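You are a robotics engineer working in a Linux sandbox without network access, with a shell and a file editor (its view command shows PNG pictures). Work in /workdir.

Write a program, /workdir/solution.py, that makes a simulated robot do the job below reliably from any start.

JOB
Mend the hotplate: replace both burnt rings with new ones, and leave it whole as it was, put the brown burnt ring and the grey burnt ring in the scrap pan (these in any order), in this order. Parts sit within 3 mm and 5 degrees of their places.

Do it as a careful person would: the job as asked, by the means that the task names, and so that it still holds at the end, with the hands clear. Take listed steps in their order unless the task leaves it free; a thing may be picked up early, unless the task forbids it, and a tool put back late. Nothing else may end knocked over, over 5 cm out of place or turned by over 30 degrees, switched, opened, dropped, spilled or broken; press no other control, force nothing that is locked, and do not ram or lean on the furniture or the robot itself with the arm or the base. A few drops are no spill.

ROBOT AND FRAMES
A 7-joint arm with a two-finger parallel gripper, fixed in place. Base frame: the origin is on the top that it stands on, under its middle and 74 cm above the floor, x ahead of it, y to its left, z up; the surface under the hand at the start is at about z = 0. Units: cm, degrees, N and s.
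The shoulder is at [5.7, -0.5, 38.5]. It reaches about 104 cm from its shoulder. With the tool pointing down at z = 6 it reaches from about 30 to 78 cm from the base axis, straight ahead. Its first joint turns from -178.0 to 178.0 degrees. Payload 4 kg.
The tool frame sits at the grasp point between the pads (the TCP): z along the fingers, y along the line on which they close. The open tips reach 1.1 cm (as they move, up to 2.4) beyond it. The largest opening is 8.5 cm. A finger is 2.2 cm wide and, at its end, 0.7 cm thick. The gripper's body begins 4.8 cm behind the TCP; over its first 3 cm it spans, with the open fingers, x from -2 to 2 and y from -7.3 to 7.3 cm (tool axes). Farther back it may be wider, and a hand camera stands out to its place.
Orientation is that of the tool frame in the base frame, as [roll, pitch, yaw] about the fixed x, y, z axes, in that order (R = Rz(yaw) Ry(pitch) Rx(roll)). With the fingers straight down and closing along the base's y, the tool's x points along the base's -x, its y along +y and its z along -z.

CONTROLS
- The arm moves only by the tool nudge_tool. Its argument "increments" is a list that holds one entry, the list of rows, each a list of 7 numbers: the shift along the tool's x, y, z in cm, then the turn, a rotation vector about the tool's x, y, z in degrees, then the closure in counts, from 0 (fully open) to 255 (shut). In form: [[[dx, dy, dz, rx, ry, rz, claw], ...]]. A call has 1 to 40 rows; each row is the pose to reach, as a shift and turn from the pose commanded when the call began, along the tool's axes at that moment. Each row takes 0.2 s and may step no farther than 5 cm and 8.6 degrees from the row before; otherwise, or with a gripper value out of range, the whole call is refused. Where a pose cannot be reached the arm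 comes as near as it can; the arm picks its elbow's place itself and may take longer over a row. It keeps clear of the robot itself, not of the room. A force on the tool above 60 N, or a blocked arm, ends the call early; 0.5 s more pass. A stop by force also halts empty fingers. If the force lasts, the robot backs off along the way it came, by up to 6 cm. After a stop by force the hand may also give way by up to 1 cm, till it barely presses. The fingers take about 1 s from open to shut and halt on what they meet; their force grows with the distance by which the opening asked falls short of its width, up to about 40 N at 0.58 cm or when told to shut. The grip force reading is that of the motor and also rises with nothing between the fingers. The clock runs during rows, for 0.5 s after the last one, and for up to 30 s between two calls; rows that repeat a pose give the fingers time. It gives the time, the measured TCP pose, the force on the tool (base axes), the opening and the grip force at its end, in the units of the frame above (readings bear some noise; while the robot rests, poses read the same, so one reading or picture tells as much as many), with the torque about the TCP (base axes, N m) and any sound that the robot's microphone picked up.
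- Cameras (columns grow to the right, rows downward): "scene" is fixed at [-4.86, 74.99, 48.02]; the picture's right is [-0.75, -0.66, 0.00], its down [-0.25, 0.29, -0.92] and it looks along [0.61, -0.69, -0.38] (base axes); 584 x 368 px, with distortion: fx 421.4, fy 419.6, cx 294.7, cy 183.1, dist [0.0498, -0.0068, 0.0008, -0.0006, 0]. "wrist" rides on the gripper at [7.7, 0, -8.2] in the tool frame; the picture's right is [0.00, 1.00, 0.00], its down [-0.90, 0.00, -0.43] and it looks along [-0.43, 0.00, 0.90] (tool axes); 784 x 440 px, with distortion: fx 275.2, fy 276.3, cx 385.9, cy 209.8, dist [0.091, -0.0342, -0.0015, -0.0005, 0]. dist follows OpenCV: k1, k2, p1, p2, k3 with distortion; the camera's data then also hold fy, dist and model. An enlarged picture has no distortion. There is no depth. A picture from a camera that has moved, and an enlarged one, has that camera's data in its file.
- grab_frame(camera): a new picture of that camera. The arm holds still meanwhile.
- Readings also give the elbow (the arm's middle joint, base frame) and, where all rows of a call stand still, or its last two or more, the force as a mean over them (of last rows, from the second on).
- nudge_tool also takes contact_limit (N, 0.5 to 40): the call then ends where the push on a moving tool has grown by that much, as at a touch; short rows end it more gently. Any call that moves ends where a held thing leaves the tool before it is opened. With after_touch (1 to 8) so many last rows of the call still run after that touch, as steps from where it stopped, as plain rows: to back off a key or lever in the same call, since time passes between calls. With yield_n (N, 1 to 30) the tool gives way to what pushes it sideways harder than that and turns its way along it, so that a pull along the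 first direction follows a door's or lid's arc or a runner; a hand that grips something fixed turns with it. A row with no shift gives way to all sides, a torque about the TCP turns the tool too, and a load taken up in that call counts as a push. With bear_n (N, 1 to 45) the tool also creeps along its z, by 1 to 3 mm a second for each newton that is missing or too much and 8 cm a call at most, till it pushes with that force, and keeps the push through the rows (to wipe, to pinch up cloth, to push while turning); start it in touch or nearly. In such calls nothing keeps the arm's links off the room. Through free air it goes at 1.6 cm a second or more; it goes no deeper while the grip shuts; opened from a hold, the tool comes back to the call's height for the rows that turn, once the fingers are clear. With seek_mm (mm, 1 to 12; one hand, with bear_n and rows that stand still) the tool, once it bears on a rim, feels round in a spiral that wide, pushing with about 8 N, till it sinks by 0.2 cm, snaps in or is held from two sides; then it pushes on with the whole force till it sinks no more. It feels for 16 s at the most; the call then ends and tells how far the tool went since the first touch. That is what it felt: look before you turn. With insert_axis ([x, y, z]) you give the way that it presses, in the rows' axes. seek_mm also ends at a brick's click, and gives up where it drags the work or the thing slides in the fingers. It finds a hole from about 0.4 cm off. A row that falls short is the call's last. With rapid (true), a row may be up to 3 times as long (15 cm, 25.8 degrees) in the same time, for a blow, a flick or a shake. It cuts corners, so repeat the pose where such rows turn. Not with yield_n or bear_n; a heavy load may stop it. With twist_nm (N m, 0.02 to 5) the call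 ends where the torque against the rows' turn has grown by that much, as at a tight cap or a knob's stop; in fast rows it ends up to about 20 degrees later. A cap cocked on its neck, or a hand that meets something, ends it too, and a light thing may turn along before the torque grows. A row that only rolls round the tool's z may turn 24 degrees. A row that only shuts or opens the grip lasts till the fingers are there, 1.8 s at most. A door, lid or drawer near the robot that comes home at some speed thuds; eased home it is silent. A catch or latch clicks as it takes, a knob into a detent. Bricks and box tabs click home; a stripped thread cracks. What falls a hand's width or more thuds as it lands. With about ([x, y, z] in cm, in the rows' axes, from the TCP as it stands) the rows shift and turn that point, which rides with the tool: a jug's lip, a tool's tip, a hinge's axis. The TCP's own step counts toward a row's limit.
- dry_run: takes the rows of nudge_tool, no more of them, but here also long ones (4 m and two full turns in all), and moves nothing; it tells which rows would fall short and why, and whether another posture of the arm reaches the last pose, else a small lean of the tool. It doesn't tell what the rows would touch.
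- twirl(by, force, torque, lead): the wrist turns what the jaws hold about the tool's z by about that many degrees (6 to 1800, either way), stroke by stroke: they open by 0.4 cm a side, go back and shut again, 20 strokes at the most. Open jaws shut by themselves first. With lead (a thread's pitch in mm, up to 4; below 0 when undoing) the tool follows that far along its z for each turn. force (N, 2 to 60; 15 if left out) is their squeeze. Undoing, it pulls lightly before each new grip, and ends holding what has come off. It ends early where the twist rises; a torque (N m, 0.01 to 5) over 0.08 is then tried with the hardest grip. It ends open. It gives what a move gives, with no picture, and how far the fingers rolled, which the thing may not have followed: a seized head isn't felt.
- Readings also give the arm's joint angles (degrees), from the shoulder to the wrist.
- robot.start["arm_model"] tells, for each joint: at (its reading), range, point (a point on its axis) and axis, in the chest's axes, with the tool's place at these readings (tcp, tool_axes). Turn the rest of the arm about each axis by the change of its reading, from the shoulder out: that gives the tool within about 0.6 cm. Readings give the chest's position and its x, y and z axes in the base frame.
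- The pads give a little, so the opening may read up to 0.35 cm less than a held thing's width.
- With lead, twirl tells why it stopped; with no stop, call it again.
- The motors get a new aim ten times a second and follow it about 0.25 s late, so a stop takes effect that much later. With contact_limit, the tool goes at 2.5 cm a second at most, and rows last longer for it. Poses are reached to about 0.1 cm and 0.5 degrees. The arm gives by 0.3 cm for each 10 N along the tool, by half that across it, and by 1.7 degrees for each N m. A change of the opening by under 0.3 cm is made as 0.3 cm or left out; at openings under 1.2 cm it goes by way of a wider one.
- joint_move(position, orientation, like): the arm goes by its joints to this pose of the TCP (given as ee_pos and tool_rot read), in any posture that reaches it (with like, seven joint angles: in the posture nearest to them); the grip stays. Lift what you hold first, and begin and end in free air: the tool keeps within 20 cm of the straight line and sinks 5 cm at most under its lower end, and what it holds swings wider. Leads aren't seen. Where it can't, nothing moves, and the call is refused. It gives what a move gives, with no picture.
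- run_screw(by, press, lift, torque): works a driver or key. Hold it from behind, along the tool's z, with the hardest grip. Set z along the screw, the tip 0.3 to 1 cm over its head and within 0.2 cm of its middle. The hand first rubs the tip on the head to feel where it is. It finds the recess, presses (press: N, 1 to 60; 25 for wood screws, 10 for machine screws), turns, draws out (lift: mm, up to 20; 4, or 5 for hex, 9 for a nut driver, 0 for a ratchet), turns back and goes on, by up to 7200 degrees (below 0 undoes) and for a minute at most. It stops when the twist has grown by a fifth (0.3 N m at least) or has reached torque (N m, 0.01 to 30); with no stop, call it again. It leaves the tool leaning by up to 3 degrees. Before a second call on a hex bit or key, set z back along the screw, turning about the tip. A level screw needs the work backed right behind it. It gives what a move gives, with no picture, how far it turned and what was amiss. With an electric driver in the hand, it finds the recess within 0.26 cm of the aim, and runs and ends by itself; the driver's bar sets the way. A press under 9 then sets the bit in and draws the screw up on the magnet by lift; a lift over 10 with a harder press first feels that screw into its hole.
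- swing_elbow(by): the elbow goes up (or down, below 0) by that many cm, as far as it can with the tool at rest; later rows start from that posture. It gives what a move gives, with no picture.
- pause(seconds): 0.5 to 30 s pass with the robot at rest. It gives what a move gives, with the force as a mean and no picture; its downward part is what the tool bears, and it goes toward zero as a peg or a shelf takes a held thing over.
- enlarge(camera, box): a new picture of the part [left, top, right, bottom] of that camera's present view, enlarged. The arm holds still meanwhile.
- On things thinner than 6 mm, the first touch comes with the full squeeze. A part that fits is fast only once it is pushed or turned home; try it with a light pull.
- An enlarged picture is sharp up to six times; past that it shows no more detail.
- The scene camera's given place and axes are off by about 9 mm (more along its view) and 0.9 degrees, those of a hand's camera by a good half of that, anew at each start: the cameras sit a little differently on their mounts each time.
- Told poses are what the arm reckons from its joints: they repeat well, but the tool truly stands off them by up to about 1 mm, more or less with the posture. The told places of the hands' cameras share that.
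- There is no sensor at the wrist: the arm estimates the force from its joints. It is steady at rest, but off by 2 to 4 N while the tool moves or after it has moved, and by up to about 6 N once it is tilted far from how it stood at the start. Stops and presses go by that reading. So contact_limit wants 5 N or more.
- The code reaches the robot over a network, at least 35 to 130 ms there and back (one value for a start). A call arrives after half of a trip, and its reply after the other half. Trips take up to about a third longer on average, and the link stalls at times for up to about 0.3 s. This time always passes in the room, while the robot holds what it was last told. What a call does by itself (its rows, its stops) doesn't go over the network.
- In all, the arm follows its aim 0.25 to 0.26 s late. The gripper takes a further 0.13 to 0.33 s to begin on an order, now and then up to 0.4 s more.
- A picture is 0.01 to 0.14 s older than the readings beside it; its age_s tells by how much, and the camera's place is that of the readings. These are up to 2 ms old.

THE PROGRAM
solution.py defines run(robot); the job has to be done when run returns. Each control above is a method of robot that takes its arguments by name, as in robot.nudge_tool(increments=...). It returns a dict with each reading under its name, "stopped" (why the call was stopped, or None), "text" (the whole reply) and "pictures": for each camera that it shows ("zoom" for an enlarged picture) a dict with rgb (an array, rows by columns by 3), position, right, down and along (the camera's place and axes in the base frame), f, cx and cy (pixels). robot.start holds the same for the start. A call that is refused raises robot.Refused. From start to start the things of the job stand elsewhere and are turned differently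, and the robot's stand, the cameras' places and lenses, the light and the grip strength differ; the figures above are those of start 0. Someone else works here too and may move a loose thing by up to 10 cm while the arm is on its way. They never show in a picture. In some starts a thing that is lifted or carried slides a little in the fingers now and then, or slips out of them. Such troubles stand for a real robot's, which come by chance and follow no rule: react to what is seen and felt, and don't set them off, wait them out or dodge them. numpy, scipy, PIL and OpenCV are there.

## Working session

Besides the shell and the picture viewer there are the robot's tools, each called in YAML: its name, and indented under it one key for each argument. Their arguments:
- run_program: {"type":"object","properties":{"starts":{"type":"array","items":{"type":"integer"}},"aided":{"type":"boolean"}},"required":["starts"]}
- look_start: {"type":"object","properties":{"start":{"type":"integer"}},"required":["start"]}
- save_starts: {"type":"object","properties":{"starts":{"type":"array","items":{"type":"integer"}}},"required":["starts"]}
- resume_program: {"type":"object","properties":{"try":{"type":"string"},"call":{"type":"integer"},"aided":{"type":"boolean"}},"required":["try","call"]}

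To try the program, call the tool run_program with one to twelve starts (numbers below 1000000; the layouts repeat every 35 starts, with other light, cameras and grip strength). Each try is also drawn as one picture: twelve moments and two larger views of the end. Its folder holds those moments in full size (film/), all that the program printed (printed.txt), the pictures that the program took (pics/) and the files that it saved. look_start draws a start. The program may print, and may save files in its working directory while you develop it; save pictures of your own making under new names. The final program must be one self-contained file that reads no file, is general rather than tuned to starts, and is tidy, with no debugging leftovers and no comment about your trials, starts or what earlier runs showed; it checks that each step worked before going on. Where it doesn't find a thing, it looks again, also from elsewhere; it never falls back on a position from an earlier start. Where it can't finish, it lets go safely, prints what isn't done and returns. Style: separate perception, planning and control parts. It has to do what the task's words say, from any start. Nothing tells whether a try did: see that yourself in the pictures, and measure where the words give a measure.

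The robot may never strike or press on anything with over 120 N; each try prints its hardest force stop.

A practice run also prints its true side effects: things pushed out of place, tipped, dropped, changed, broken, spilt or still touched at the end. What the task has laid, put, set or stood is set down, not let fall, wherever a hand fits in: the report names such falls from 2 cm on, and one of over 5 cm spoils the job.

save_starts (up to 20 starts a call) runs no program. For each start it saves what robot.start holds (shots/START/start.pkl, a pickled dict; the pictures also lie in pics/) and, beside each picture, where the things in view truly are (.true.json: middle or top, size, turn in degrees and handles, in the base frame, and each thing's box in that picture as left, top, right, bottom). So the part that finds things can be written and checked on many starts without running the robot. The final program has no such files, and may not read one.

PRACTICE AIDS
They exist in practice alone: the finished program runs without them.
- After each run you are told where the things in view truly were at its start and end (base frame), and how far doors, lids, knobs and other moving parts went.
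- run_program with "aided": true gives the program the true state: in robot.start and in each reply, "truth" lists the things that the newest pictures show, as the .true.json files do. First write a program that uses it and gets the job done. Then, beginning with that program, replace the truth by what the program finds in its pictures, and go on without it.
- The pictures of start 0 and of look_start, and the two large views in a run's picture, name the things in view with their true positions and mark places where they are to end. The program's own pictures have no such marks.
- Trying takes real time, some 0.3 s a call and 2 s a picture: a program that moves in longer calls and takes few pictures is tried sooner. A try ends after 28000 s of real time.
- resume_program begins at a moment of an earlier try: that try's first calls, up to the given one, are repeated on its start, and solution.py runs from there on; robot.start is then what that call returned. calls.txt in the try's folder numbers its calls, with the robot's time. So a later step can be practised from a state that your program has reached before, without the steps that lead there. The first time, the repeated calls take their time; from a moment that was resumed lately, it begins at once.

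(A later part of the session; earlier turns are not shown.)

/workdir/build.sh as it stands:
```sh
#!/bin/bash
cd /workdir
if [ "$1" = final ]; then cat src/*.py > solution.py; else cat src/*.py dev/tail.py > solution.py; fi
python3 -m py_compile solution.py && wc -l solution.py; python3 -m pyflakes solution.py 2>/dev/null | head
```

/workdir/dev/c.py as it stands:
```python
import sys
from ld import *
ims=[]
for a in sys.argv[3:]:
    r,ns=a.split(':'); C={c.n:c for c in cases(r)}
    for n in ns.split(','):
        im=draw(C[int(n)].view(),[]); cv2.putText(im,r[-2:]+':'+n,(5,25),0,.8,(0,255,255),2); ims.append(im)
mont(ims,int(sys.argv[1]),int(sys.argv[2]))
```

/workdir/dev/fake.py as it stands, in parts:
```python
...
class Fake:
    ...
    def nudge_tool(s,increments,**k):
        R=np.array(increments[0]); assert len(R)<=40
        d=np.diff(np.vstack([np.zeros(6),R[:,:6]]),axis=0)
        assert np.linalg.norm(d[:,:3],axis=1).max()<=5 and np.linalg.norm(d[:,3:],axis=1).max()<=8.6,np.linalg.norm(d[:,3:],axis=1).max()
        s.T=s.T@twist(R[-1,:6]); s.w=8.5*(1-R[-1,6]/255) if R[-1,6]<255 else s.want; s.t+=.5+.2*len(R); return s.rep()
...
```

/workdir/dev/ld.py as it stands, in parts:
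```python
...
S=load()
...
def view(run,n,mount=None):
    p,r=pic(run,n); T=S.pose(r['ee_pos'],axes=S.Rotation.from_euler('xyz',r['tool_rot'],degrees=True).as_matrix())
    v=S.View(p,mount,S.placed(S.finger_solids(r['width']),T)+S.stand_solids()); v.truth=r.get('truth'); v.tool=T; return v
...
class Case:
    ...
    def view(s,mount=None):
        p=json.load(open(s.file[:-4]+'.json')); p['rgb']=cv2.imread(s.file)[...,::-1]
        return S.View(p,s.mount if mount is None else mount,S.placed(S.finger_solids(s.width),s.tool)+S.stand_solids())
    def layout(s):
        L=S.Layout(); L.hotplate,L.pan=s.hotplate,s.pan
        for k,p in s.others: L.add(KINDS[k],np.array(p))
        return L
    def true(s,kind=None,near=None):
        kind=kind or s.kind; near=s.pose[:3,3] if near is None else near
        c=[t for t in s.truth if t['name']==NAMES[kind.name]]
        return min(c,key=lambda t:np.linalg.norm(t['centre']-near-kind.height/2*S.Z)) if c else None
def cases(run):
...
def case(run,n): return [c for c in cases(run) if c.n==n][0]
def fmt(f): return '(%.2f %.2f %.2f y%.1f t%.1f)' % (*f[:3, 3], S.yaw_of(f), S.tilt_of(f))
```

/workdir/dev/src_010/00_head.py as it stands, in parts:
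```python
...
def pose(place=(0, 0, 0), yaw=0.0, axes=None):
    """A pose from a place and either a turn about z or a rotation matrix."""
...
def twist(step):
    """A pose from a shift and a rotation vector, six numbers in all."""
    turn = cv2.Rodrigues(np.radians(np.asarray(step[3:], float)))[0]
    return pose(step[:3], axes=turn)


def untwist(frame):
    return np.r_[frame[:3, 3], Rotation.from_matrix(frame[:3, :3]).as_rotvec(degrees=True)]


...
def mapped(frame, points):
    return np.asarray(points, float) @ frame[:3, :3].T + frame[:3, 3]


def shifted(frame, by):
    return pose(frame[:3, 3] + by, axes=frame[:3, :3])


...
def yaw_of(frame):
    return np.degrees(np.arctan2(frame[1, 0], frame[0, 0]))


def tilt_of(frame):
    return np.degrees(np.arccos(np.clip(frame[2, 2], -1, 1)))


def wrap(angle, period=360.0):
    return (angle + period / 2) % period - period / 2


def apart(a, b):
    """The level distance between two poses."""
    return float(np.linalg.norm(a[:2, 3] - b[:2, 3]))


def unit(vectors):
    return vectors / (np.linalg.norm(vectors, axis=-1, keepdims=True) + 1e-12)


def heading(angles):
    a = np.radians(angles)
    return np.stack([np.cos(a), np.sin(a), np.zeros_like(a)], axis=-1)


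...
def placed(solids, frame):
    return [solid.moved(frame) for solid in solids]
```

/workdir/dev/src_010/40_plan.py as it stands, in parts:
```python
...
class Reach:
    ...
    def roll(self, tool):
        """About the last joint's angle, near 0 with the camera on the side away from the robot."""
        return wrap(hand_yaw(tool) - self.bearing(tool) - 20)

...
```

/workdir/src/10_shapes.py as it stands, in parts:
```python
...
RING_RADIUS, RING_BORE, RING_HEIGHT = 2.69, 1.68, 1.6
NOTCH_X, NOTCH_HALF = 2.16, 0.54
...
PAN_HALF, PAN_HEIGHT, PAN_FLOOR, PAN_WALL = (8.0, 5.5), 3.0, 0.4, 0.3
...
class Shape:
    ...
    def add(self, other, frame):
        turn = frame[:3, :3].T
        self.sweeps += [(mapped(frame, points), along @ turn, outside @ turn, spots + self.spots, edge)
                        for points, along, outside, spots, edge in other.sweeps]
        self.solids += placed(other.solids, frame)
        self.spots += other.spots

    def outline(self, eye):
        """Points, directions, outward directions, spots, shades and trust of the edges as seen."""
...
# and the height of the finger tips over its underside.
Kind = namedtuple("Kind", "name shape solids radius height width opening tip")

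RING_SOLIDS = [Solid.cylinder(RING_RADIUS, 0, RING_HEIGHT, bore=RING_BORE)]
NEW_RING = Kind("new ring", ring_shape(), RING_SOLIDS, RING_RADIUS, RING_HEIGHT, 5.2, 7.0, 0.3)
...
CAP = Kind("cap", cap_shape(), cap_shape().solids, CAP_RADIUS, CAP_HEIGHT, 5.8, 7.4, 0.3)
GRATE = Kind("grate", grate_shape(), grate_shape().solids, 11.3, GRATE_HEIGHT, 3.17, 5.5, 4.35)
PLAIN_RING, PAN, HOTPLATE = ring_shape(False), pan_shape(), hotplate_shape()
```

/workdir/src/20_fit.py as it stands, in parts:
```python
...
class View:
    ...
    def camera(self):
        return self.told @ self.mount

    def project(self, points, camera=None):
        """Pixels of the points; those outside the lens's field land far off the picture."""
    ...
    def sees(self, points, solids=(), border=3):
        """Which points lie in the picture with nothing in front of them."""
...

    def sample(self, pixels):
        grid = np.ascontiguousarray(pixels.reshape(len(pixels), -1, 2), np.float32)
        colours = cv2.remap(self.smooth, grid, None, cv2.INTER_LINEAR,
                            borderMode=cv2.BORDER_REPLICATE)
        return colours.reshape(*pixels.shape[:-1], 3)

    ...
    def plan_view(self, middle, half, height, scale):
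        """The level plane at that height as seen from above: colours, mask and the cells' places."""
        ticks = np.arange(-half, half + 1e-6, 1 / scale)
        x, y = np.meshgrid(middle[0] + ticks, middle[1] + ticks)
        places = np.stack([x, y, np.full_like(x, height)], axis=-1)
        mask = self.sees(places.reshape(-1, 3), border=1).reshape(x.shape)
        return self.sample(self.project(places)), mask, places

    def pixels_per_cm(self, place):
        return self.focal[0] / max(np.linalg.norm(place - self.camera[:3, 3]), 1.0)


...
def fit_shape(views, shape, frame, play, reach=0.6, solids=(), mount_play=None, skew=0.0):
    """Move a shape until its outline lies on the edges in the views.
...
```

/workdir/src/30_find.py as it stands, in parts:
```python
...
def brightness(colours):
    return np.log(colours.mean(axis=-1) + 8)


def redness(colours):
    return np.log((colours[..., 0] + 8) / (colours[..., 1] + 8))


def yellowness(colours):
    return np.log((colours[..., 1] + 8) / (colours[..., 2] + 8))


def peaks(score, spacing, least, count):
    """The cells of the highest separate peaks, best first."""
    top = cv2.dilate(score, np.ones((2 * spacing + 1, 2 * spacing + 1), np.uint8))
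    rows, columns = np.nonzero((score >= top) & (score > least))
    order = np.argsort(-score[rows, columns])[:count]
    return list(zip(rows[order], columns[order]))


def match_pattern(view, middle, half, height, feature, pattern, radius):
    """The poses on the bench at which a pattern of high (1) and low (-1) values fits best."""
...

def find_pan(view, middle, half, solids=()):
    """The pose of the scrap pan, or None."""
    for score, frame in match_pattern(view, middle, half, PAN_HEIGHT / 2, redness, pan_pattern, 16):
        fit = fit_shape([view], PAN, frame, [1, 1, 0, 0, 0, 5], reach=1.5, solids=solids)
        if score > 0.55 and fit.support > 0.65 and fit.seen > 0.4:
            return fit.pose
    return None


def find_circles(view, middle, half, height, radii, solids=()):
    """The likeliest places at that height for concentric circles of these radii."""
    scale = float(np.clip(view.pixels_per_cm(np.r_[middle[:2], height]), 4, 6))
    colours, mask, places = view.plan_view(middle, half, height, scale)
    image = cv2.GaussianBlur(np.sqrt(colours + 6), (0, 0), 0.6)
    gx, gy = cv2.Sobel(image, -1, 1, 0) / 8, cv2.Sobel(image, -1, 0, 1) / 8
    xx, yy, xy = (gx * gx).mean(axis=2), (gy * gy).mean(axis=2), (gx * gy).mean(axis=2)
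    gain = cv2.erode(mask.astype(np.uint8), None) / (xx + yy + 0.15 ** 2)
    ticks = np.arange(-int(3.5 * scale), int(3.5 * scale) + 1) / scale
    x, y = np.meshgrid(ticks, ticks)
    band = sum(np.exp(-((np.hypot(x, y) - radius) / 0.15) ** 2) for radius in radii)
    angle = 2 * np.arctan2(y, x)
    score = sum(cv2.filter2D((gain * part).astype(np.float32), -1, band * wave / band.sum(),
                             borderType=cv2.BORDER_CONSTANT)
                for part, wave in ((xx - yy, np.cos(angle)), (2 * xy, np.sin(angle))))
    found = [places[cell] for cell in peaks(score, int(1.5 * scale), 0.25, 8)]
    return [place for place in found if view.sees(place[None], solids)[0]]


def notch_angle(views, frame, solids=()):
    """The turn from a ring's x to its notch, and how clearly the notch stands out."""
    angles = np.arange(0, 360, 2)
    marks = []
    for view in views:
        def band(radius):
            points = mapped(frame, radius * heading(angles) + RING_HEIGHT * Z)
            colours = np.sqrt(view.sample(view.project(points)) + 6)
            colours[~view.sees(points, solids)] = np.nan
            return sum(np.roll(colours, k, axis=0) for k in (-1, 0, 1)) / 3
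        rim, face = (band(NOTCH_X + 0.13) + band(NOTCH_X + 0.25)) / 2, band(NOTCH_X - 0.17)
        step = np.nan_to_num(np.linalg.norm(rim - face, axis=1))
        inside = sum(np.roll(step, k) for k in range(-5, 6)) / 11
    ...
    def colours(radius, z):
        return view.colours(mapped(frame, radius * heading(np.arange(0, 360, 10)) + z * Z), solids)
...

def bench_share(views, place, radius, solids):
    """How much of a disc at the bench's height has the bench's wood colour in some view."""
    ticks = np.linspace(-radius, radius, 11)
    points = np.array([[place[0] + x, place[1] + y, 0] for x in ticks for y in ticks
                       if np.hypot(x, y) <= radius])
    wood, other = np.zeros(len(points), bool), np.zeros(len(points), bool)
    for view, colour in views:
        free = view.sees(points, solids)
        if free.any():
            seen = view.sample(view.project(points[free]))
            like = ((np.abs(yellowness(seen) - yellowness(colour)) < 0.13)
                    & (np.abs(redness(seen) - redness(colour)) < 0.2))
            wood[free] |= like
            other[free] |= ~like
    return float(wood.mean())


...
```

```bash
cd /workdir/runs && for s in 012_start{0,1,9,10,13,15}; do echo == $s; grep -E 'PLAN none|SEE.* False|PAN.*False' $s/log.txt | cut -c1-110 | head -5; done;  grep -h GRIP 012*/log.txt | awk '{$1="";print}' | sed 's/true.*//' | awk -F'[][]' '{split($2,a," "); if (a[1]^2+a[3]^2>0.1 || a[5]^2>6 || a[6]^2>4) print}'; grep -E 'MOVE|PLAN' 012_start13/log.txt | tail -22;  grep -E 'MOVE|PLAN|slipped|SEE' 012_start9/log.txt | tail -12
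```

```text
== 012_start0
== 012_start1
== 012_start9
 PLAN none
 PLAN none
== 012_start10
 SEE#167 grate False (39.67 17.10 17.73 y57.0 t0.2) err(2.77 0.79 8.38 y-15.0) true[36.9, 16.3, 12.1] t4
 SEE#171 grate False (39.67 17.10 17.73 y57.0 t0.2) err(2.77 0.79 8.38 y-15.0) true[36.9, 16.3, 12.1] t4
 SEE#175 grate False (39.67 17.10 17.73 y57.0 t0.2) err(2.77 0.79 8.38 y-15.0) true[36.9, 16.3, 12.1] t4
 SEE#179 grate False (39.67 17.10 17.73 y57.0 t0.2) err(2.77 0.79 8.38 y-15.0) true[36.9, 16.3, 12.1] t4
 SEE#183 grate False (39.67 17.10 17.73 y57.0 t0.2) err(2.77 0.79 8.38 y-15.0) true[36.9, 16.3, 12.1] t4
== 012_start13
 PLAN none
 PLAN none
 PLAN none
 PLAN none
 PLAN none
== 012_start15
 SEE#168 grate False (50.06 6.90 16.99 y89.9 t0.4) err(0.04 -0.20 8.44 y-0.1) true[50.0, 7.1, 11.3] t0
 SEE#172 grate False (50.06 6.90 16.99 y89.9 t0.4) err(0.04 -0.20 8.44 y-0.1) true[50.0, 7.1, 11.3] t0
 SEE#176 grate False (50.06 6.90 16.99 y89.9 t0.4) err(0.04 -0.20 8.44 y-0.1) true[50.0, 7.1, 11.3] t0
 SEE#180 grate False (50.06 6.90 16.99 y89.9 t0.4) err(0.04 -0.20 8.44 y-0.1) true[50.0, 7.1, 11.3] t0
 SEE#184 grate False (50.06 6.90 16.99 y89.9 t0.4) err(0.04 -0.20 8.44 y-0.1) true[50.0, 7.1, 11.3] t0
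 burnt ring change [ 0.25 -0.07 -0.5 0. 1.18 -0. ] err(0.05 0.13 0.12 y-0.7) 
 new ring change [ 0.17 -0.03 -0.28 0.05 0.19 0.27] err(0.12 0.28 0.26 y-0.2) 
 burnt ring change [-0.02 0.02 0.35 0. 3.11 -0. ] err(-0.12 0.05 0.21 y0.0) 
 new ring change [ 2.500e-01 -3.200e-01 -2.600e-01 -1.718e+01 1.000e-02 -4.773e+01] err(0.17 0.23 0.17 y50.7) 
 new ring change [-0.000e+00 2.700e-01 -4.000e-02 1.772e+01 3.900e-01 4.865e+01] err(0.31 0.04 0.21 y-0.8) 
 new ring change [ 2.3000e-01 -1.8000e-01 7.0000e-02 -1.8930e+01 -6.6000e-01 -1.1469e+02] err(0.00 -0.12 0.09 y117.1) 
 new ring change [ 2.7000e-01 -9.0000e-02 -1.2000e-01 1.8100e+01 5.0000e-02 1.1567e+02] err(-0.18 0.17 0.22 y-0.3) 
 new ring change [ 4.0000e-02 -3.2000e-01 5.0000e-02 -1.8860e+01 4.0000e-01 -1.1571e+02] err(0.02 -0.13 0.13 y117.0) 
 new ring change [ 3.1000e-01 -8.0000e-02 -1.2000e-01 1.9750e+01 1.5000e-01 1.1557e+02] err(-0.20 0.13 0.21 y-0.5) 
 new ring change [-3.0000e-02 1.4000e-01 -1.8000e-01 -8.1000e-01 3.7000e-01 -1.1742e+02] err(-0.02 -0.22 0.16 y117.4) 
 new ring change [-2.4000e-01 -3.0000e-02 0.0000e+00 5.8000e-01 -5.1000e-01 1.1784e+02] err(-0.05 0.00 0.14 y0.2) 
 new ring change [ 6.000e-02 2.700e-01 -4.900e-01 1.430e+01 2.480e+00 6.983e+01] err(-0.10 -0.04 0.95 y-75.2) 
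 new ring change [ 0.29 -0.32 0.12 -28.54 2.33 -107.58] err(0.41 -0.06 0.36 y41.2) 
 new ring change [ 0.17 0.28 0.13 14.79 -4.91 59.59] err(-0.15 -0.10 0.11 y-21.3) 
 new ring change [ 0.06 -0.13 -0.06 -3.94 -0.74 -20.59] err(0.03 -0.16 0.18 y0.1) 
 new ring change [-2.0000e-02 -2.0000e-02 -1.9000e-01 -2.7000e-01 -9.0000e-02 -1.1625e+02] err(0.01 -0.11 0.18 y117.1) 
 new ring change [ 1.0000e-02 -2.1000e-01 -5.0000e-02 1.8000e-01 3.0000e-02 1.1702e+02] err(-0.19 0.05 0.18 y-0.1) 
 new ring change [-1.8000e-01 -1.1000e-01 6.0000e-02 -6.3000e-01 2.4000e-01 -1.1755e+02] err(-0.00 -0.06 0.16 y117.3) 
 new ring change [-2.0000e-02 -2.6000e-01 4.1000e-01 6.2000e-01 -2.5000e-01 1.1841e+02] err(-0.23 0.02 0.18 y-1.2) 
 new ring change [-0.14 -0.03 0.58 -0. -0.12 -1.28] err(0.01 -0.09 0.18 y0.3) 
 PLAN yaw -75 lean 0 roll -78->-70 open 6.6 goal (40.33 -16.32 10.90 y45.0 t0.0)
MOVE grate from (54.50 -30.44 9.40 y-0.0 t0.0)
 PLAN yaw -45 lean 0 roll -33->5 open 5.5 goal (40.33 -16.32 8.50 y45.0 t0.0)
MOVE burnt ring from (62.97 -46.81 0.00 y15.0 t0.0)
 PLAN none
MOVE burnt ring from (62.97 -46.81 0.00 y15.0 t0.0)
 PLAN yaw 0 lean 10 roll 22->22 open 7.0 goal (62.96 -46.73 0.00 y15.0 t0.0)
 PLAN none
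MOVE burnt ring from (62.91 -46.72 0.00 y15.0 t0.0)
 PLAN yaw 0 lean 10 roll 22->22 open 7.0 goal (62.96 -46.73 0.00 y15.0 t0.0)
 PLAN none
MOVE burnt ring from (62.96 -46.75 0.00 y15.0 t0.0)
 PLAN yaw 0 lean 10 roll 22->22 open 7.0 goal (62.96 -46.73 0.00 y15.0 t0.0)
 PLAN none
MOVE burnt ring from (63.05 -46.74 0.00 y15.0 t0.0)
 PLAN yaw 0 lean 10 roll 22->22 open 7.0 goal (62.96 -46.73 0.00 y15.0 t0.0)
 PLAN none
MOVE burnt ring from (62.96 -46.80 0.00 y15.0 t0.0)
 PLAN yaw 0 lean 10 roll 22->22 open 7.0 goal (62.96 -46.73 0.00 y15.0 t0.0)
 PLAN none
MOVE burnt ring from (62.97 -46.85 0.00 y15.0 t0.0)
 PLAN yaw 0 lean 10 roll 22->22 open 7.0 goal (62.96 -46.73 0.00 y15.0 t0.0)
 SEE#295 burnt ring True (89.77 14.81 0.40 y145.0 t0.0) err(-0.13 0.01 0.00 y-0.0) true[89.9, 14.8, 1.2] t0
MOVE burnt ring from (47.38 24.00 0.00 y149.9 t0.0)
 PLAN yaw -30 lean 20 roll -93->-39 open 6.0 goal (82.97 15.34 0.40 y175.0 t0.0)
 SEE#302 burnt ring True (47.35 23.94 0.00 y149.9 t0.0) err(-0.15 0.04 0.00 y-0.1) true[47.5, 23.9, 0.8] t0
 SEE#314 burnt ring True (82.97 15.39 -0.06 y175.0 t1.5) err(-0.22 0.07 -0.46 y1.0) true[83.2, 15.3, 1.2] t0
 PLAN yaw -5 lean 20 roll -39->-39 open 6.0 goal (82.97 15.34 0.40 y175.0 t0.0)
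 SEE#318 burnt ring True (82.98 15.35 -0.06 y175.0 t0.0) err(-0.22 0.05 -0.46 y1.0) true[83.2, 15.3, 1.2] t0
PRINT the burnt ring slipped out of the fingers; trying again
 SEE#327 burnt ring True (82.48 14.89 0.00 y175.1 t0.0) err(-0.12 -0.01 -0.40 y0.1) true[82.6, 14.9, 1.2] t0
 PLAN none
MOVE burnt ring from (82.48 14.89 0.00 y175.1 t0.0)
 PLAN none
```

```bash
cd /workdir && cat > solution.py <<'E'
def run(robot):
    r = robot.start
    print(r['ee_pos'], r['ft_force'], r['width'], r['finger_force'])
    for k in range(8):
        r = robot.nudge_tool(increments=[[[0,0,0.2,0,0,0,255]]*3])
        print(r['ee_pos'][2], r['ft_force'][2], r['width'], r['finger_force'], r['stopped'])
        if r['ft_force'][2] > 45: break
E
```

```text
(no output)
```

resume_program:
  try: "012_start12"
  call: 44

```text
start 12: the program ran to its end; ended at 81 s after 8 calls; force stops 0; side effects: hp grate0 is still touched; picture: runs/013_start12/film.png
truly, at the start (base frame, cm): new flame ring middle [22.1, 25.4, 0.8], turned -88.0 degrees; burner cap middle [60.0, 12.0, 11.7], turned 180.0 degrees; pan grate middle [60.0, 12.0, 11.3], turned 180.0 degrees; new flame ring middle [42.5, 29.2, 0.8], turned -69.0 degrees; burner cap middle [40.0, 12.0, 11.7], turned 180.0 degrees; pan grate middle [40.0, 12.0, 11.3], turned 180.0 degrees; burnt ring middle [60.0, 12.0, 10.7], turned 180.0 degrees; burnt ring middle [40.0, 12.0, 10.7], turned 180.0 degrees; scrap top [85.6, 15.7, 0.4], turned 163.0 degrees; salvaged hotplate right knob middle [40.0, 24.1, 4.5], turned to 0.0 degrees (shut 0.0, open 90.0)
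truly, at the end (base frame, cm): new flame ring middle [22.1, 25.4, 0.8], turned -88.0 degrees; burner cap middle [60.0, 12.0, 11.7], turned 180.0 degrees; pan grate middle [60.1, 12.0, 11.3], turned -180.0 degrees; new flame ring middle [42.5, 29.2, 0.8], turned -69.0 degrees; burner cap middle [40.0, 12.0, 11.7], turned 180.0 degrees; pan grate middle [40.0, 12.0, 11.3], turned 180.0 degrees; burnt ring middle [60.0, 12.0, 10.7], turned 180.0 degrees; burnt ring middle [40.0, 12.0, 10.7], turned 180.0 degrees; scrap top [85.6, 15.7, 0.4], turned 163.0 degrees; salvaged hotplate middle [50.0, 11.0, 5.6], turned 180.0 degrees; salvaged hotplate left knob middle [60.0, 24.1, 4.5], turned to 0.0 degrees (shut 0.0, open 90.0); salvaged hotplate right knob middle [40.0, 24.1, 4.5], turned to 0.0 degrees (shut 0.0, open 90.0); scrap pan middle [85.6, 15.7, 1.5], turned 163.0 degrees; leaflet middle [50.5, -25.3, 13.3], turned 172.0 degrees
truly, parts that move: salvaged hotplate right knob turns from 0 (shut) to 90 (open) degrees: 0 at the start, 0 to 0 on the way, 0 at the end; salvaged hotplate left knob turns from 0 (shut) to 90 (open) degrees: 0 at the start, 0 to 0 on the way, 0 at the end
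[60.05, 12.01, 15.66] [0.6, -1.2, 0.3] 3.17 35.2
15.66 3.0 3.17 35.0 None
15.66 6.1 3.17 34.8 None
15.66 9.5 3.17 34.6 None
15.65 12.8 3.17 34.3 None
15.65 16.3 3.17 34.9 None
15.65 19.7 3.17 35.3 None
15.64 23.3 3.17 34.6 None
15.63 28.6 3.17 34.6 None
```

```bash
cd /workdir && ./build.sh && grep -n 'dry short' runs/01[12]*/log.txt | sed 's/runs.//; s/.log.txt//' | awk -F: '{print $1}' | uniq -c;  grep 'dry short' runs/012_start13/log.txt | cut -c1-300 | sed -n '1,3p;12,14p'; grep -vE '^     fit' runs/012_start14/log.txt | cut -c1-150 | tail -32; grep fit runs/012_start14/log.txt | awk '$7>"s0.5"'; grep -E 'GRIP.*new ring.*e\+0[12]' runs/012*/log.txt | cut -c1-45 | head -20
```

```text
1639 solution.py
      1 011_start11
     16 011_start3
      4 011_start8
      1 012_start1
      8 012_start14
   TRUE#6 leaflet [57.0, 28.9, 13.3] y-142.0 t0
  #8 n14 t18 29.28 39.99 39.47 | -179.9 -15.0 -0.2 F 1 1 0 w8.52 q 52 20 -24 89 24 71 -82  
  #11 n9 t21 34.51 47.04 23.99 | 179.7 -14.8 -0.1 F -0 -0 1 w8.52 q 56 39 -18 87 32 55 -88  
   TRUE#12 scrap pan [53.5, 64.1, 1.5] y-133.0 t0
  #14 n14 t25 36.09 44.28 24.13 | -179.8 -15.1 59.8 F -1 1 0 w8.52 q 28 38 -41 99 38 41 -27  
  #17 n10 t27 21.97 30.10 24.03 | 179.8 -15.1 59.8 F 1 0 -0 w8.52 q 25 17 -45 133 36 24 -40  
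  #20 n14 t31 25.14 30.11 24.02 | -179.9 -14.7 119.8 F 0 -0 -0 w8.52 q -4 41 -75 122 41 44 27  
HOTPLATE True guess (30.67 40.00 0.00 y135.0 t0.0) -> (30.40 40.26 0.00 y135.0 t0.0) mount [-0.   -0.04  0.21 -0.18 -0.53 -0.08] [2.2s]
  #23 n15 t36 47.35 56.41 27.78 | -179.7 -30.0 89.9 F -1 1 0 w8.52 q 19 59 -61 69 40 49 19  
  #26 n21 t42 6.25 23.30 30.64 | 179.9 -14.8 -179.9 F 0 2 1 w8.52 q 4 43 -105 128 31 63 54  
  #29 n14 t47 22.05 50.14 30.94 | 179.9 -14.8 180.0 F -0 0 0 w8.52 q 34 60 -79 70 44 88 79  
  #32 n19 t52 61.49 63.17 22.56 | -179.7 -44.9 89.9 F -2 0 -1 w8.52 q 22 81 -71 37 39 51 45  
  #35 n8 t56 58.64 52.05 27.66 | 179.9 -30.1 89.8 F 1 0 -1 w8.52 q 15 67 -66 52 41 61 34  
  #38 n9 t59 47.33 63.10 19.32 | -179.7 -15.1 89.7 F 1 1 -1 w8.52 q 41 73 -54 36 45 71 22  
  #41 n14 t64 45.10 64.42 19.25 | 179.8 -15.2 30.0 F -1 2 0 w8.52 q 52 68 -36 39 45 69 -48  
  #44 n22 t69 6.17 25.43 20.14 | 179.8 0.0 59.7 F 1 2 0 w8.52 q 46 26 -57 136 40 36 -74  
  #47 n14 t74 3.71 25.40 20.00 | -179.9 -0.1 120.1 F 2 0 1 w8.52 q 43 36 -73 136 53 45 -35  
  #50 n13 t78 20.54 47.59 19.30 | -179.9 -15.1 90.2 F -1 -0 0 w8.52 q 34 48 -58 108 61 42 -32  
  #53 n13 t82 22.68 48.92 19.34 | -179.9 -15.2 150.0 F -0 1 -0 w8.52 q 26 67 -77 90 56 66 42  
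  #56 n19 t87 55.71 69.70 14.23 | 179.8 -45.0 60.0 F -1 0 1 w8.52 q 38 73 -37 59 76 19 -43  
  #58 dry short: 'would fall short: row 6, 7, 8, 9, 10, 11, 12, 13, 14, 15, 16, 17, 18, 19, 20 (row 6: joint 4 at its end (1 is at the shoulder); shor
  #59 dry short: 'would fall short: row 9, 10, 11, 12, 13, 14, 15, 16, 17, 18, 19, 20, 21, 22, 23, 24, 25 (row 9: joint 4 at its end (1 is at the shou
  #60 dry short: 'would fall short: row 9, 10, 11, 12, 13, 14, 15, 16, 17, 18, 19, 20, 21, 22, 23, 24, 25, 26 (row 9: joint 4 at its end (1 is at the 
  #61 dry short: 'would fall short: row 11, 12, 13, 14, 15, 16, 17, 18, 19, 20, 21, 22, 23, 24, 25, 26, 27, 28, 29, 30 (row 11: joint 4 at its end (1 
  #62 dry short: "would fall short: row 31, 32, 33 (row 31: the arm would meet the robot's body; short by 2.4 cm and 4.0 degrees; another posture of t
  #63 dry short: "would fall short: row 32, 33, 34, 35, 36 (row 32: the arm would meet the robot's body; short by 1.1 cm and 2.0 degrees; another post
  #64 dry short: "would fall short: row 30, 31, 32, 33, 34 (row 30: the arm would meet the robot's body; short by 1.5 cm and 3.0 degrees; another post
  #65 dry short: "would fall short: row 32, 33, 34, 35, 36, 37 (row 32: the arm would meet the robot's body; short by 2.7 cm and 5.0 degrees; another 
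  #67 n8 t92 55.07 54.99 17.34 | 179.9 -30.1 59.9 F 2 1 1 w8.52 q 23 64 -49 73 63 36 -26  
  #70 n14 t96 51.22 61.50 17.30 | -179.9 -29.9 0.1 F 0 0 1 w8.52 q 56 69 -26 42 57 67 -86  
PRINT Not done: two new rings were not found
END cpu 17
     fit (13.16 70.09 0.00 y-108.8 t0.0) s0.73 v1.00
     fit (1.53 30.14 0.00 y79.6 t0.0) s0.98 v1.00
     fit (-9.64 22.98 0.00 y-62.4 t0.0) s0.94 v1.00
     fit (1.49 29.96 0.00 y80.0 t0.0) s0.96 v0.96
     fit (46.65 100.09 0.00 y-109.3 t0.0) s0.62 v1.00
     fit (26.00 71.73 0.00 y108.7 t0.0) s0.68 v1.00
     fit (20.04 75.07 0.00 y127.4 t0.0) s0.55 v1.00
     fit (1.56 30.24 0.00 y79.4 t0.0) s1.00 v1.00
     fit (-9.74 23.17 0.00 y166.6 t0.0) s0.99 v0.94
     fit (1.53 30.20 0.00 y79.8 t0.0) s1.00 v1.00
     fit (-9.72 23.12 0.00 y166.2 t0.0) s1.00 v1.00
     fit (17.22 20.54 0.00 y98.6 t0.0) s0.52 v1.00
     fit (1.42 29.93 0.00 y79.3 t0.0) s0.96 v1.00
     fit (45.20 98.49 0.00 y-4.3 t0.0) s0.57 v1.00
runs/012_start1/log.txt: GRIP#202 new ring ch
runs/012_start1/log.txt: GRIP#206 new ring ch
runs/012_start10/log.txt: GRIP#92 new ring ch
runs/012_start10/log.txt: GRIP#98 new ring ch
runs/012_start10/log.txt: GRIP#104 new ring c
runs/012_start10/log.txt: GRIP#110 new ring c
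runs/012_start13/log.txt: GRIP#226 new ring c
runs/012_start13/log.txt: GRIP#232 new ring c
runs/012_start15/log.txt: GRIP#117 new ring c
runs/012_start9/log.txt: GRIP#97 new ring cha
runs/012_start9/log.txt: GRIP#103 new ring ch
runs/012_start9/log.txt: GRIP#109 new ring ch
runs/012_start9/log.txt: GRIP#115 new ring ch
```

```bash
cd /workdir/dev && cat > t16.py <<'E'
from ld import *
import collections
R=collections.defaultdict(list)
for c in cases('01[12]'):
    if c.tag not in('see',None) or c.n<21: continue
    v=None
    for t in c.truth:
        if t['name'] in('new flame ring','burnt ring') and t['tilt']==0 and (t['centre'][2]<2 or (c.tag and c.kind.name[-4:]=='ring' and np.linalg.norm(c.pose[:2,3]-t['centre'][:2])<1)):
            v=v or c.view()
            col=v.colours(np.array(t['centre'])+.8*S.Z+2.1*S.heading(np.arange(0,360,10)))
            if len(col)>30 and t['box'][2]-t['box'][0]>20:
                f=np.median(col,axis=0); R[c.run,t['name']].append((S.yellowness(f),S.redness(f),S.brightness(f)))
for k,v in R.items():
    v=np.array(v)
    groups=[v] if 'new' in k[1] else [v[v[:,1]>.22],v[v[:,1]<=.22]]
    print(k[0][4:],k[1][:3],' | '.join('%d Y %.2f..%.2f R %.2f..%.2f B %.1f..%.1f'%(len(g),*np.c_[np.percentile(g,10,axis=0),np.percentile(g,90,axis=0)].flat) for g in groups if len(g)))
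E
python3 t16.py; python3 c.py 3 520 012_start14:27,45 012_start9:97,103,314 012_start10:92,98 012_start1:202 012_start13:226
```

```text
Traceback (most recent call last):
  File "/workdir/dev/t16.py", line 11, in <module>
    if len(col)>30 and t['box'][2]-t['box'][0]>20:
                       ~^^^^^^^
KeyError: 'box'
```

View /workdir/pics/m1.png

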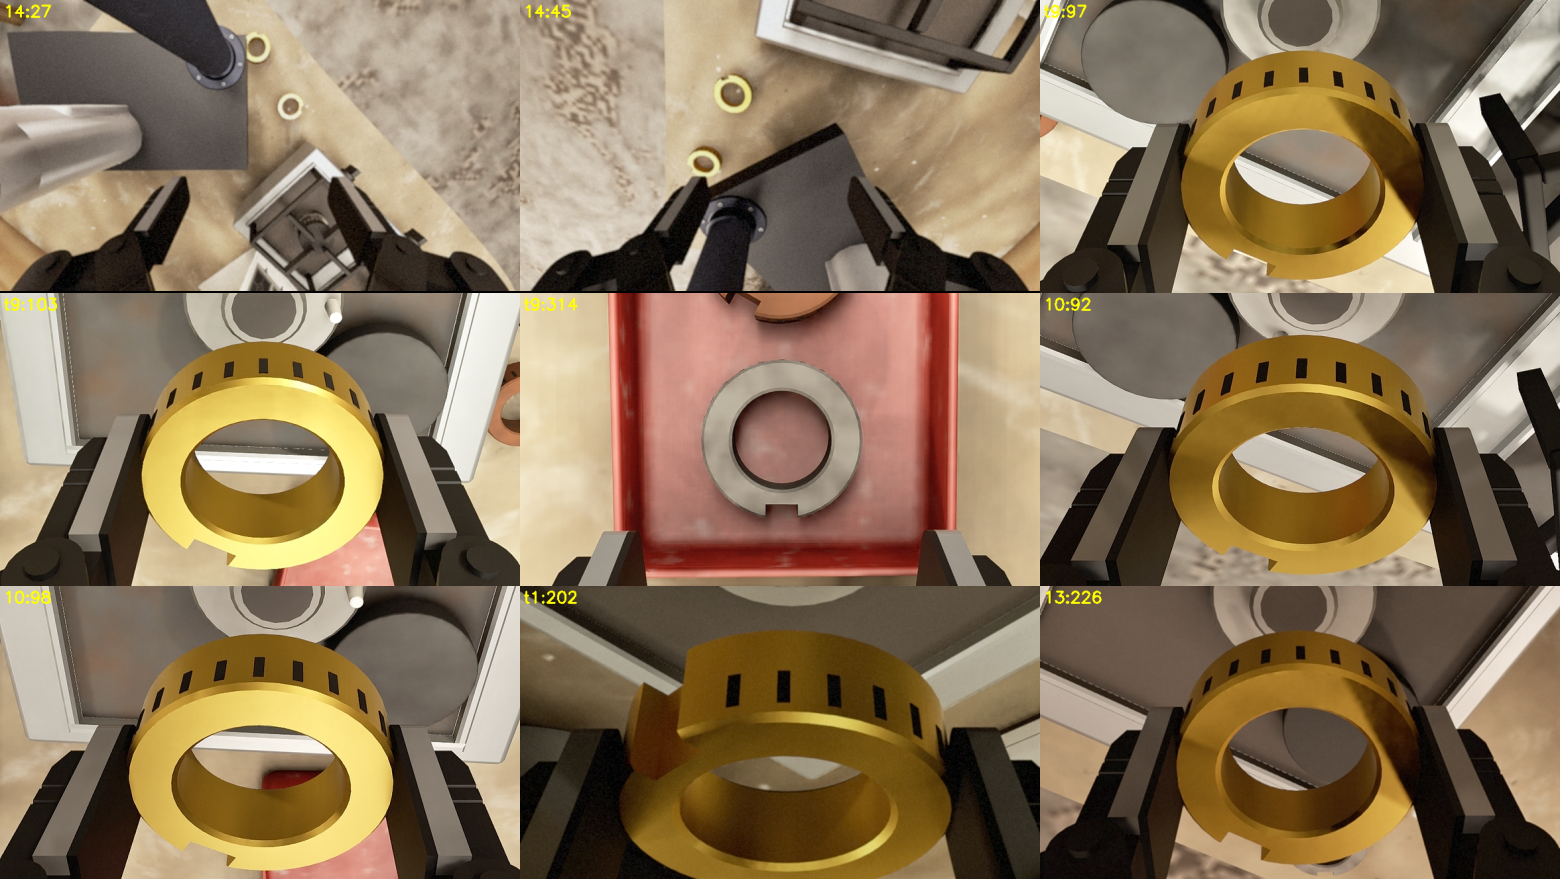

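```bash
cd /workdir/dev && cat > t16.py <<'E'
from ld import *
import collections
R=collections.defaultdict(list)
for c in cases('01[12]'):
    if c.tag not in('see',None) or c.n<21: continue
    v=None
    for t in c.truth:
        if t['name'] in('new flame ring','burnt ring') and t['tilt']==0 and (t['centre'][2]<2 or (c.tag and c.kind.name[-4:]=='ring' and np.linalg.norm(c.pose[:2,3]-t['centre'][:2])<1)):
            v=v or c.view(); C=np.array(t['centre'])
            if v.pixels_per_cm(C)<6 or not v.sees(C[None]+S.Z)[0]: continue
            d=S.unit((v.camera[:3,3]-C)*[1,1,0]); a=np.degrees(np.arctan2(d[1],d[0]))+np.arange(-60,61,10)
            col=v.colours(np.vstack([C+.8*S.Z+2.2*S.heading(np.arange(0,360,10)),C+2.69*S.heading(a),C-1.68*S.heading(a)]))
            if len(col)>50:
                f=S.yellowness(col)-S.redness(col); R[c.run[4:],t['name'][:3]].append((np.percentile(f,80),np.median(S.brightness(col[:36]))))
for k in sorted(set(k[0] for k in R)):
    print(k,*['%s %d f %.2f..%.2f..%.2f B %.1f..%.1f'%(n,len(R[k,n]),*np.percentile(np.array(R[k,n])[:,0],[0,50,100]),*np.percentile(np.array(R[k,n])[:,1],[0,100])) for n in('new','bur') if R[k,n]])
E
python3 t16.py; cat > t17.py <<'E'
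from ld import *
c=case('012_start9',314); v=c.view(); t=c.true(); p=S.pose([*t['centre'][:2],.4],175)
f=S.fit_shape([v],S.PLAIN_RING,p,[.5,.5,0,0,0,0],.5).pose; print(fmt(f), v.pixels_per_cm(f[:3,3]), S.untwist(c.mount))
r=np.arange(1.3,3.0,.05); P=S.mapped(f,r[:,None,None]*S.heading(np.arange(40,320,5))+1.6*S.Z)
print(np.c_[r,np.median(v.sample(v.project(P)),axis=1)].round(2).T)
E
python3 t17.py
```

```text
start0 new 15 f 0.56..0.84..0.95 B 4.7..5.4 bur 10 f -0.13..-0.10..0.05 B 4.2..4.6
start1 new 7 f 0.69..0.99..1.07 B 4.6..5.3 bur 10 f -0.02..0.02..0.16 B 4.0..4.6
start10 new 7 f 0.72..0.78..0.90 B 4.7..5.4 bur 5 f -0.12..-0.11..-0.10 B 4.0..4.6
start11 new 9 f 0.37..0.87..1.08 B 4.8..5.4 bur 12 f -0.10..-0.01..0.07 B 3.9..4.9
start12 new 8 f 0.28..0.88..0.92 B 4.1..5.5
start13 new 16 f 0.39..0.70..0.93 B 4.6..5.5 bur 18 f -0.13..-0.10..0.02 B 3.9..4.8
start14 new 8 f 0.21..0.65..0.88 B 5.2..5.4
start15 new 14 f 0.00..0.73..0.92 B 3.9..5.4 bur 8 f -0.16..-0.14..-0.13 B 4.0..4.6
start2 new 20 f 0.16..0.77..0.98 B 5.1..5.5 bur 13 f -0.19..-0.16..-0.01 B 4.2..5.0
start3 new 18 f 0.46..0.68..0.83 B 4.7..5.4 bur 18 f -0.18..-0.06..0.05 B 3.7..5.0
start4 new 21 f 0.40..0.81..1.02 B 5.1..5.5
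start5 new 12 f 0.20..0.81..0.93 B 5.0..5.5 bur 4 f -0.13..-0.12..-0.10 B 4.3..4.5
start6 new 7 f 0.27..0.65..0.81 B 5.3..5.5
start7 new 4 f 0.48..0.69..0.80 B 4.1..5.5
start8 new 11 f 0.28..0.79..1.05 B 5.0..5.5 bur 24 f -0.17..-0.02..0.00 B 4.3..5.0
start9 new 12 f 0.33..0.83..0.98 B 4.9..5.5 bur 17 f -0.08..-0.02..0.14 B 4.4..5.2
(83.04 15.36 0.40 y175.0 t0.0) 41.56234071169723 [ 0.0061     -0.4465     -0.4601     -0.22917833  0.36668532  0.137507  ]
[[  1.3    1.35   1.4    1.45   1.5    1.55   1.6    1.65   1.7    1.75   1.8    1.85   1.9    1.95   2.     2.05   2.1    2.15   2.2    2.25   2.3    2.35   2.4
    2.45   2.5    2.55   2.6    2.65   2.7    2.75   2.8    2.85   2.9    2.95]
 [ 92.11  79.87  69.57  60.75  53.38  31.8   23.98  35.96 105.29 112.2  139.47 145.07 146.14 146.81 148.3  149.61 150.16 150.08 149.95 149.79 150.91 151.86 151.03
  150.57 151.25 149.65 133.8  100.48 125.03 152.4  156.99 159.02 160.35 161.74]
 [ 58.34  49.75  39.41  33.47  27.91  14.2   10.65  24.59  93.12  99.92 126.47 131.32 132.08 133.34 135.35 136.67 136.87 136.67 136.72 136.02 137.41 138.9  137.38
  136.82 137.53 135.55 121.62  86.29  86.58  93.65  94.05  95.81  96.86  97.57]
 [ 49.94  42.27  32.98  27.38  21.61  10.39   7.68  18.3   77.67  82.24 107.73 111.4  112.42 113.19 114.63 115.48 115.86 115.55 115.7  115.87 115.83 117.13 116.41
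  116.02 116.65 115.52 103.44  71.27  74.    80.76  80.91  82.97  83.22  83.94]]
```

```bash
cd /workdir && grep -hE 'TRUE.*(new flame|scrap|salvaged)' runs/01[12]*/log.txt | grep -vE 'TRUE#[0-9]{1,2} ' | grep -v '10.7\]' | head; python3 - <<'E'
p='src/30_find.py'; s=open(p).read()
a=s.index('def find_pan('); b=s.index('def bench_share')
s=s[:a]+'''def find_pan(view, middle, half, solids=()):
    """The pose of the scrap pan, or None."""
    for score, guess in match_pattern(view, middle, half, PAN_HEIGHT / 2, redness, pan_pattern, 16):
        fits = [fit_shape([view], PAN, guess @ pose(shift), [1, 1, 0, 0, 0, 5], reach, solids)
                for shift, reach in ((0 * X, 1.5), (0.4 * X + 0.3 * Y, 0.3), (-0.4 * X - 0.3 * Y, 0.3))]
        fit = max(fits, key=lambda fit: fit.support)
        if score > 0.5 and fit.support > 0.55 and fit.seen > 0.5:
            return fit.pose
    return None


def edge_field(view, middle, half, height, scale):
    """The edges in a level plane, faint ones as strong ones, as doubled angles; and the cells' places."""
    image = np.sqrt(view.smooth + 6)
    gx, gy = cv2.Sobel(image, -1, 1, 0) / 8, cv2.Sobel(image, -1, 0, 1) / 8
    tensor = np.stack([gx * gx, gx * gy, gy * gy], axis=-1).mean(axis=2)
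    tensor /= tensor[..., :1] + tensor[..., 2:] + 0.08 ** 2
    blur = max(0.1 * view.pixels_per_cm(np.r_[middle[:2], height]), 0.5)
    _, mask, places = view.plan_view(middle, half, height, scale)
    pixels = view.project(places)
    xx, xy, yy = np.moveaxis(view.sample(pixels, cv2.GaussianBlur(tensor, (0, 0), blur)), -1, 0)
    u, v = np.moveaxis(np.gradient(pixels, axis=1) + 1j * np.gradient(pixels, axis=0), -1, 0)
    size = xx * np.abs(u) ** 2 + 2 * xy * (u * v.conj()).real + yy * np.abs(v) ** 2
    field = (xx * u * u + 2 * xy * u * v + yy * v * v) / (size + 1e-9) * (xx + yy)
    return field * cv2.erode(mask.astype(np.uint8), None), places


def search_shape(view, shape, guesses, half, count):
    """The guesses, slid about within a square, whose top edges match the picture best.

    The guesses stand at one place and height and differ in how they are turned and tilted.
    """
    scale, middle, eye = 5.0, guesses[0][:3, 3], view.camera[:3, 3]
    points, _, outward = shape.outline(1e3 * Z)[:3]
    on_top = points[:, 2] > points[:, 2].max() - 0.6
    points, outward = points[on_top], outward[on_top]
    height = middle[2] + points[:, 2].mean()
    field, places = edge_field(view, middle, half, height, scale)
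    found = []
    for guess in guesses:
        rays, normals = mapped(guess, points) - eye, outward @ guess[:3, :3].T
        cells = np.rint(scale * (eye + rays * (height - eye[2]) / rays[:, 2:] - middle)).astype(int)
        size = np.abs(cells[:, :2]).max()
        kernel = np.zeros((2 * size + 1, 2 * size + 1), complex)
        np.add.at(kernel, (size + cells[:, 1], size + cells[:, 0]),
                  (normals[:, 0] + 1j * normals[:, 1]) ** 2 / len(points))
        score = sum(cv2.filter2D(part(field).astype(np.float32), -1, part(kernel).astype(np.float32),
                                 borderType=cv2.BORDER_CONSTANT) for part in (np.real, np.imag))
        found += [(score[cell], shifted(guess, (places[cell] - middle) * [1, 1, 0]))
                  for cell in peaks(score, int(scale), 0.15, count)]
    best = []
    for _, frame in sorted(found, key=lambda option: -option[0]):
        if len(best) < count and all(apart(frame, other) > 0.8 or abs(
                wrap(yaw_of(frame) - yaw_of(other), 90)) > 7 for other in best):
            best.append(frame)
    return best


def notch_angle(views, frame, solids, span):
    """The turn, up to span, from a ring's x to where its face has a gap, and how plain the gap is."""
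    angles = np.arange(-180, 180, 2)
    marks = []
    for view in views:
        def band(radius):
            points = mapped(frame, radius * heading(angles) + RING_HEIGHT * Z)
            colours = np.sqrt(view.sample(view.project(points)) + 6)
            colours[~view.sees(points, solids)] = np.nan
            return sum(np.roll(colours, k, axis=0) for k in (-1, 0, 1)) / 3

        rim, face = (band(NOTCH_X + 0.13) + band(NOTCH_X + 0.25)) / 2, band(NOTCH_X - 0.17)
        gap = np.array([np.roll(rim, k, axis=0) for k in range(-5, 6)])
        steps = [np.linalg.norm(gap - beside, axis=2).mean(axis=0)
                 for beside in (face, np.roll(rim, 9, axis=0), np.roll(rim, -9, axis=0))]
        marks.append(np.nan_to_num(np.fmin(np.minimum(steps[0], steps[1]),
                                           np.minimum(steps[0], steps[2]))))
    mark = np.convolve(np.tile(np.mean(marks, axis=0), 3), np.ones(5) / 5, "same")[180:360]
    mark *= np.abs(angles) <= span
    return float(angles[mark.argmax()]), float(mark.max())


def fit_part(views, kind, frame, play, reach, solids=(), skew=0.0, notch_span=180):
    """Fit a part near a pose; a new ring's turn is then taken from its notch."""
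    play = np.array(play, float)
    if kind is GRATE:
        return fit_shape(views, kind.shape, frame, play, reach, solids, skew=skew)
    play[5] = 0
    fit = fit_shape(views, CAP.shape if kind is CAP else PLAIN_RING, frame, play, reach, solids,
                    skew=skew)
    if kind is not NEW_RING or fit.support < 0.5:
        return fit
    turn, plainness = notch_angle(views, fit.pose, solids, notch_span)
    if plainness < 0.5:
        return fit
    play[5] = 5
    return fit_shape(views, kind.shape, fit.pose @ pose(yaw=turn), play, 0.1, solids,
                     skew=skew - turn)


def is_sound(fit):
    return fit.support > 0.7 and fit.seen > 0.3


def refit(views, kind, frame, solids, notch_span=180):
    """The pose of a part if it still lies at about that place, height and tilt; else None."""
    if tilt_of(frame) > 0.01:
        fit = fit_part(views, kind, frame, [0.3, 0.3, 0.05, 0.5, 0.5, 3], 0.8, solids, 0, notch_span)
        return fit.pose if is_sound(fit) else None
    free = fit_part(views, kind, frame, [0.7, 0.7, 0.5, 8, 8, 5], 1.0, solids, 0, notch_span).pose
    rise, tilt = (0.3, 1.5) if kind is GRATE else (0.75, 6.0)
    if abs(free[2, 3] - frame[2, 3]) > rise or tilt_of(free) > tilt:
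        return None
    fit = fit_part(views, kind, pose([*free[:2, 3], frame[2, 3]], yaw_of(free)),
                   [0.3, 0.3, 0, 0, 0, 3], 0.3, solids, 0, 10)
    return fit.pose if is_sound(fit) else None


def is_brass(views, frame, solids=()):
    """Whether a ring's face or walls show the yellow of new brass."""
    rim = heading(np.arange(0, 360, 10))
    points = mapped(frame, np.vstack([2.2 * rim + RING_HEIGHT * Z, (RING_RADIUS + 0.02) * rim + 0.8 * Z,
                                      (RING_BORE - 0.02) * rim + 0.8 * Z]))
    solids = list(solids) + placed(RING_SOLIDS, shifted(frame, -0.05 * Z))
    colours = np.vstack([view.colours(points, solids) for view in views])
    return len(colours) > 10 and np.percentile(yellowness(colours) - redness(colours), 80) > 0.23


def find_new_rings(view, middle, half, solids):
    """The poses of the new rings that lie on the bench within a square."""
    fits = [fit_part([view], NEW_RING, guess, [0.5, 0.5, 0, 0, 0, 0], 0.4, solids)
            for guess in search_shape(view, PLAIN_RING, [pose([*middle[:2], 0])], half, 8)]
    return [fit.pose for fit in fits
            if is_sound(fit) and fit.seen > 0.6 and is_brass([view], fit.pose, solids)]


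def find_part(views, kind, last, heights, half, solids):
    """Fits of the parts of a kind that lie, perhaps tilted, near a pose and at about these heights."""
    turns, shape = [np.eye(4)], CAP.shape if kind is CAP else PLAIN_RING
    if kind is GRATE:
        tilts = [0 * X] + list(12 * heading(np.arange(0, 360, 60)))
        turns, shape = [pose(5 * Z) @ twist([0, 0, 0, *tilt]) @ pose(-5 * Z, yaw)
                        for yaw in range(-44, 46, 4) for tilt in tilts], kind.shape
    guesses = [guess for view in views for z in heights for guess in search_shape(
        view, shape, [pose([*last[:2, 3], z], yaw_of(last)) @ turn for turn in turns],
        half + kind.radius, 5)]
    fits = [fit_part(views, kind, guess, [1, 1, 1, 12, 12, 5], 1.2, solids) for guess in guesses]
    fits = [fit_part(views, kind, fit.pose, [1, 1, 1, 12, 12, 5], 0.5, solids)
            for fit in fits if fit.support > 0.5]
    return sorted((fit for fit in fits if is_sound(fit) and (
        kind in (CAP, GRATE) or is_brass(views, fit.pose, solids) == (kind is NEW_RING))),
                  key=lambda fit: -fit.support)


'''+s[b:]
open(p,'w').write(s)
p='src/20_fit.py'; s=open(p).read()
s=s.replace('''    def sample(self, pixels):
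''','''    def sample(self, pixels, image=None):
''').replace('''cv2.remap(self.smooth, grid, None, cv2.INTER_LINEAR,
''','''cv2.remap(self.smooth if image is None else image, grid, None, cv2.INTER_LINEAR,
''')
open(p,'w').write(s)
p='src/10_shapes.py'; s=open(p).read()
s=s.replace('''Kind = namedtuple(''','''Kind = namedtuple(''')
open(p,'w').write(s)
E
cd dev; cat > t18.py <<'E'
from ld import *
import time,sys
for run,n0,kind,last,hs in (('011_start5',136,S.GRATE,S.pose([47.2,12,17],119),[9,11]),('012_start4',69,S.GRATE,S.pose([35,2.2,17],135),[9,11]),('012_start6',51,S.GRATE,S.pose([41,17,17],121),[9,11]),('012_start10',166,S.GRATE,S.pose([39.7,17,17],57),[9,11]),('012_start12',49,S.GRATE,S.pose([60,12,17],90),[9,11]),('012_start15',167,S.GRATE,S.pose([50,7,17],90),[9,11]),('011_start7',66,S.CAP,S.pose([60,12,17],90),[0,8.5,10.9])):
    C=[c for c in cases(run) if c.n>=n0]; W=[c for c in C if not c.tag]; ref=[c for c in C if c.tag][0]
    sol=ref.layout().solids()
    for pair in (W[:2],W[1:3]):
        t=time.time(); fits=S.find_part([c.view() for c in pair],kind,last,hs,10,sol); tr=pair[0].true(kind,last[:3,3]-[0,0,6]); 
        out=[]
        for f in fits:
            m=S.mapped(f.pose,kind.height/2*S.Z)
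            if all(np.linalg.norm(m-o[0])>.3 for o in out): out.append((m,f))
        print(run,'%.1fs'%(time.time()-t),tr['centre'],(tr['yaw']-90)%90,tr['tilt'],*['%s y%.0f t%.0f s%.2f'%(m.round(1),S.yaw_of(f.pose)%90,S.tilt_of(f.pose),f.support) for m,f in out[:4]],flush=True)
E
python3 t18.py
```

```text
   TRUE#219 new flame ring [16.7, 28.4, 0.8] y73.0 t0
011_start5 8.3s [44.6, 12.2, 12.5] 38.0 5 [44.7 12.2 12.5] y38 t5 s0.95 [40.1 12.  11.2] y0 t0 s0.89
011_start5 7.5s [44.6, 12.2, 12.5] 38.0 5 [44.7 12.2 12.5] y38 t5 s0.95 [40.  12.  11.2] y90 t0 s0.87
012_start4 7.4s [35.7, 2.4, 12.6] 43.0 0 [35.7  2.5 12.6] y43 t0 s0.95 [35.   2.1 11.2] y90 t0 s0.91
012_start4 8.4s [35.7, 2.4, 12.6] 43.0 0 [35.7  2.5 12.6] y43 t0 s0.94 [35.   2.1 11.2] y90 t0 s0.89 [35.3  2.  10.9] y0 t5 s0.71
012_start6 13.0s [43.3, 15.4, 12.1] 20.0 4 [43.2 15.5 12.2] y20 t4 s0.98 [34.8 17.  11.2] y0 t0 s0.93
012_start6 12.5s [43.3, 15.4, 12.1] 20.0 4 [43.2 15.4 12.1] y20 t4 s0.96 [34.8 17.  11.2] y0 t0 s0.92
012_start10 12.8s [36.9, 16.3, 12.1] 72.0 4 [36.9 16.4 12.1] y72 t4 s0.97 [45.2 17.  11.2] y90 t0 s0.93
012_start10 13.7s [36.9, 16.3, 12.1] 72.0 4 [36.9 16.4 12.1] y72 t4 s0.96 [45.2 17.  11.2] y90 t0 s0.92
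012_start12 12.7s [60.0, 11.9, 11.3] 0.0 0 [60.1 11.9 11.2] y0 t0 s0.98
012_start12 12.2s [60.0, 11.9, 11.3] 0.0 0 [60.  11.9 11.2] y0 t0 s0.97
012_start15 13.0s [50.0, 7.1, 11.3] 0.0 0 [50.   7.1 11.2] y90 t0 s0.99
012_start15 12.2s [50.0, 7.1, 11.3] 0.0 0 [50.   7.1 11.2] y90 t0 s0.99
011_start7 3.5s [60.0, 12.0, 11.7] 0.0 0 [60.  12.  11.8] y0 t5 s0.95
011_start7 3.0s [60.0, 12.0, 11.7] 0.0 0 [60.1 12.  11.9] y0 t11 s1.00
```

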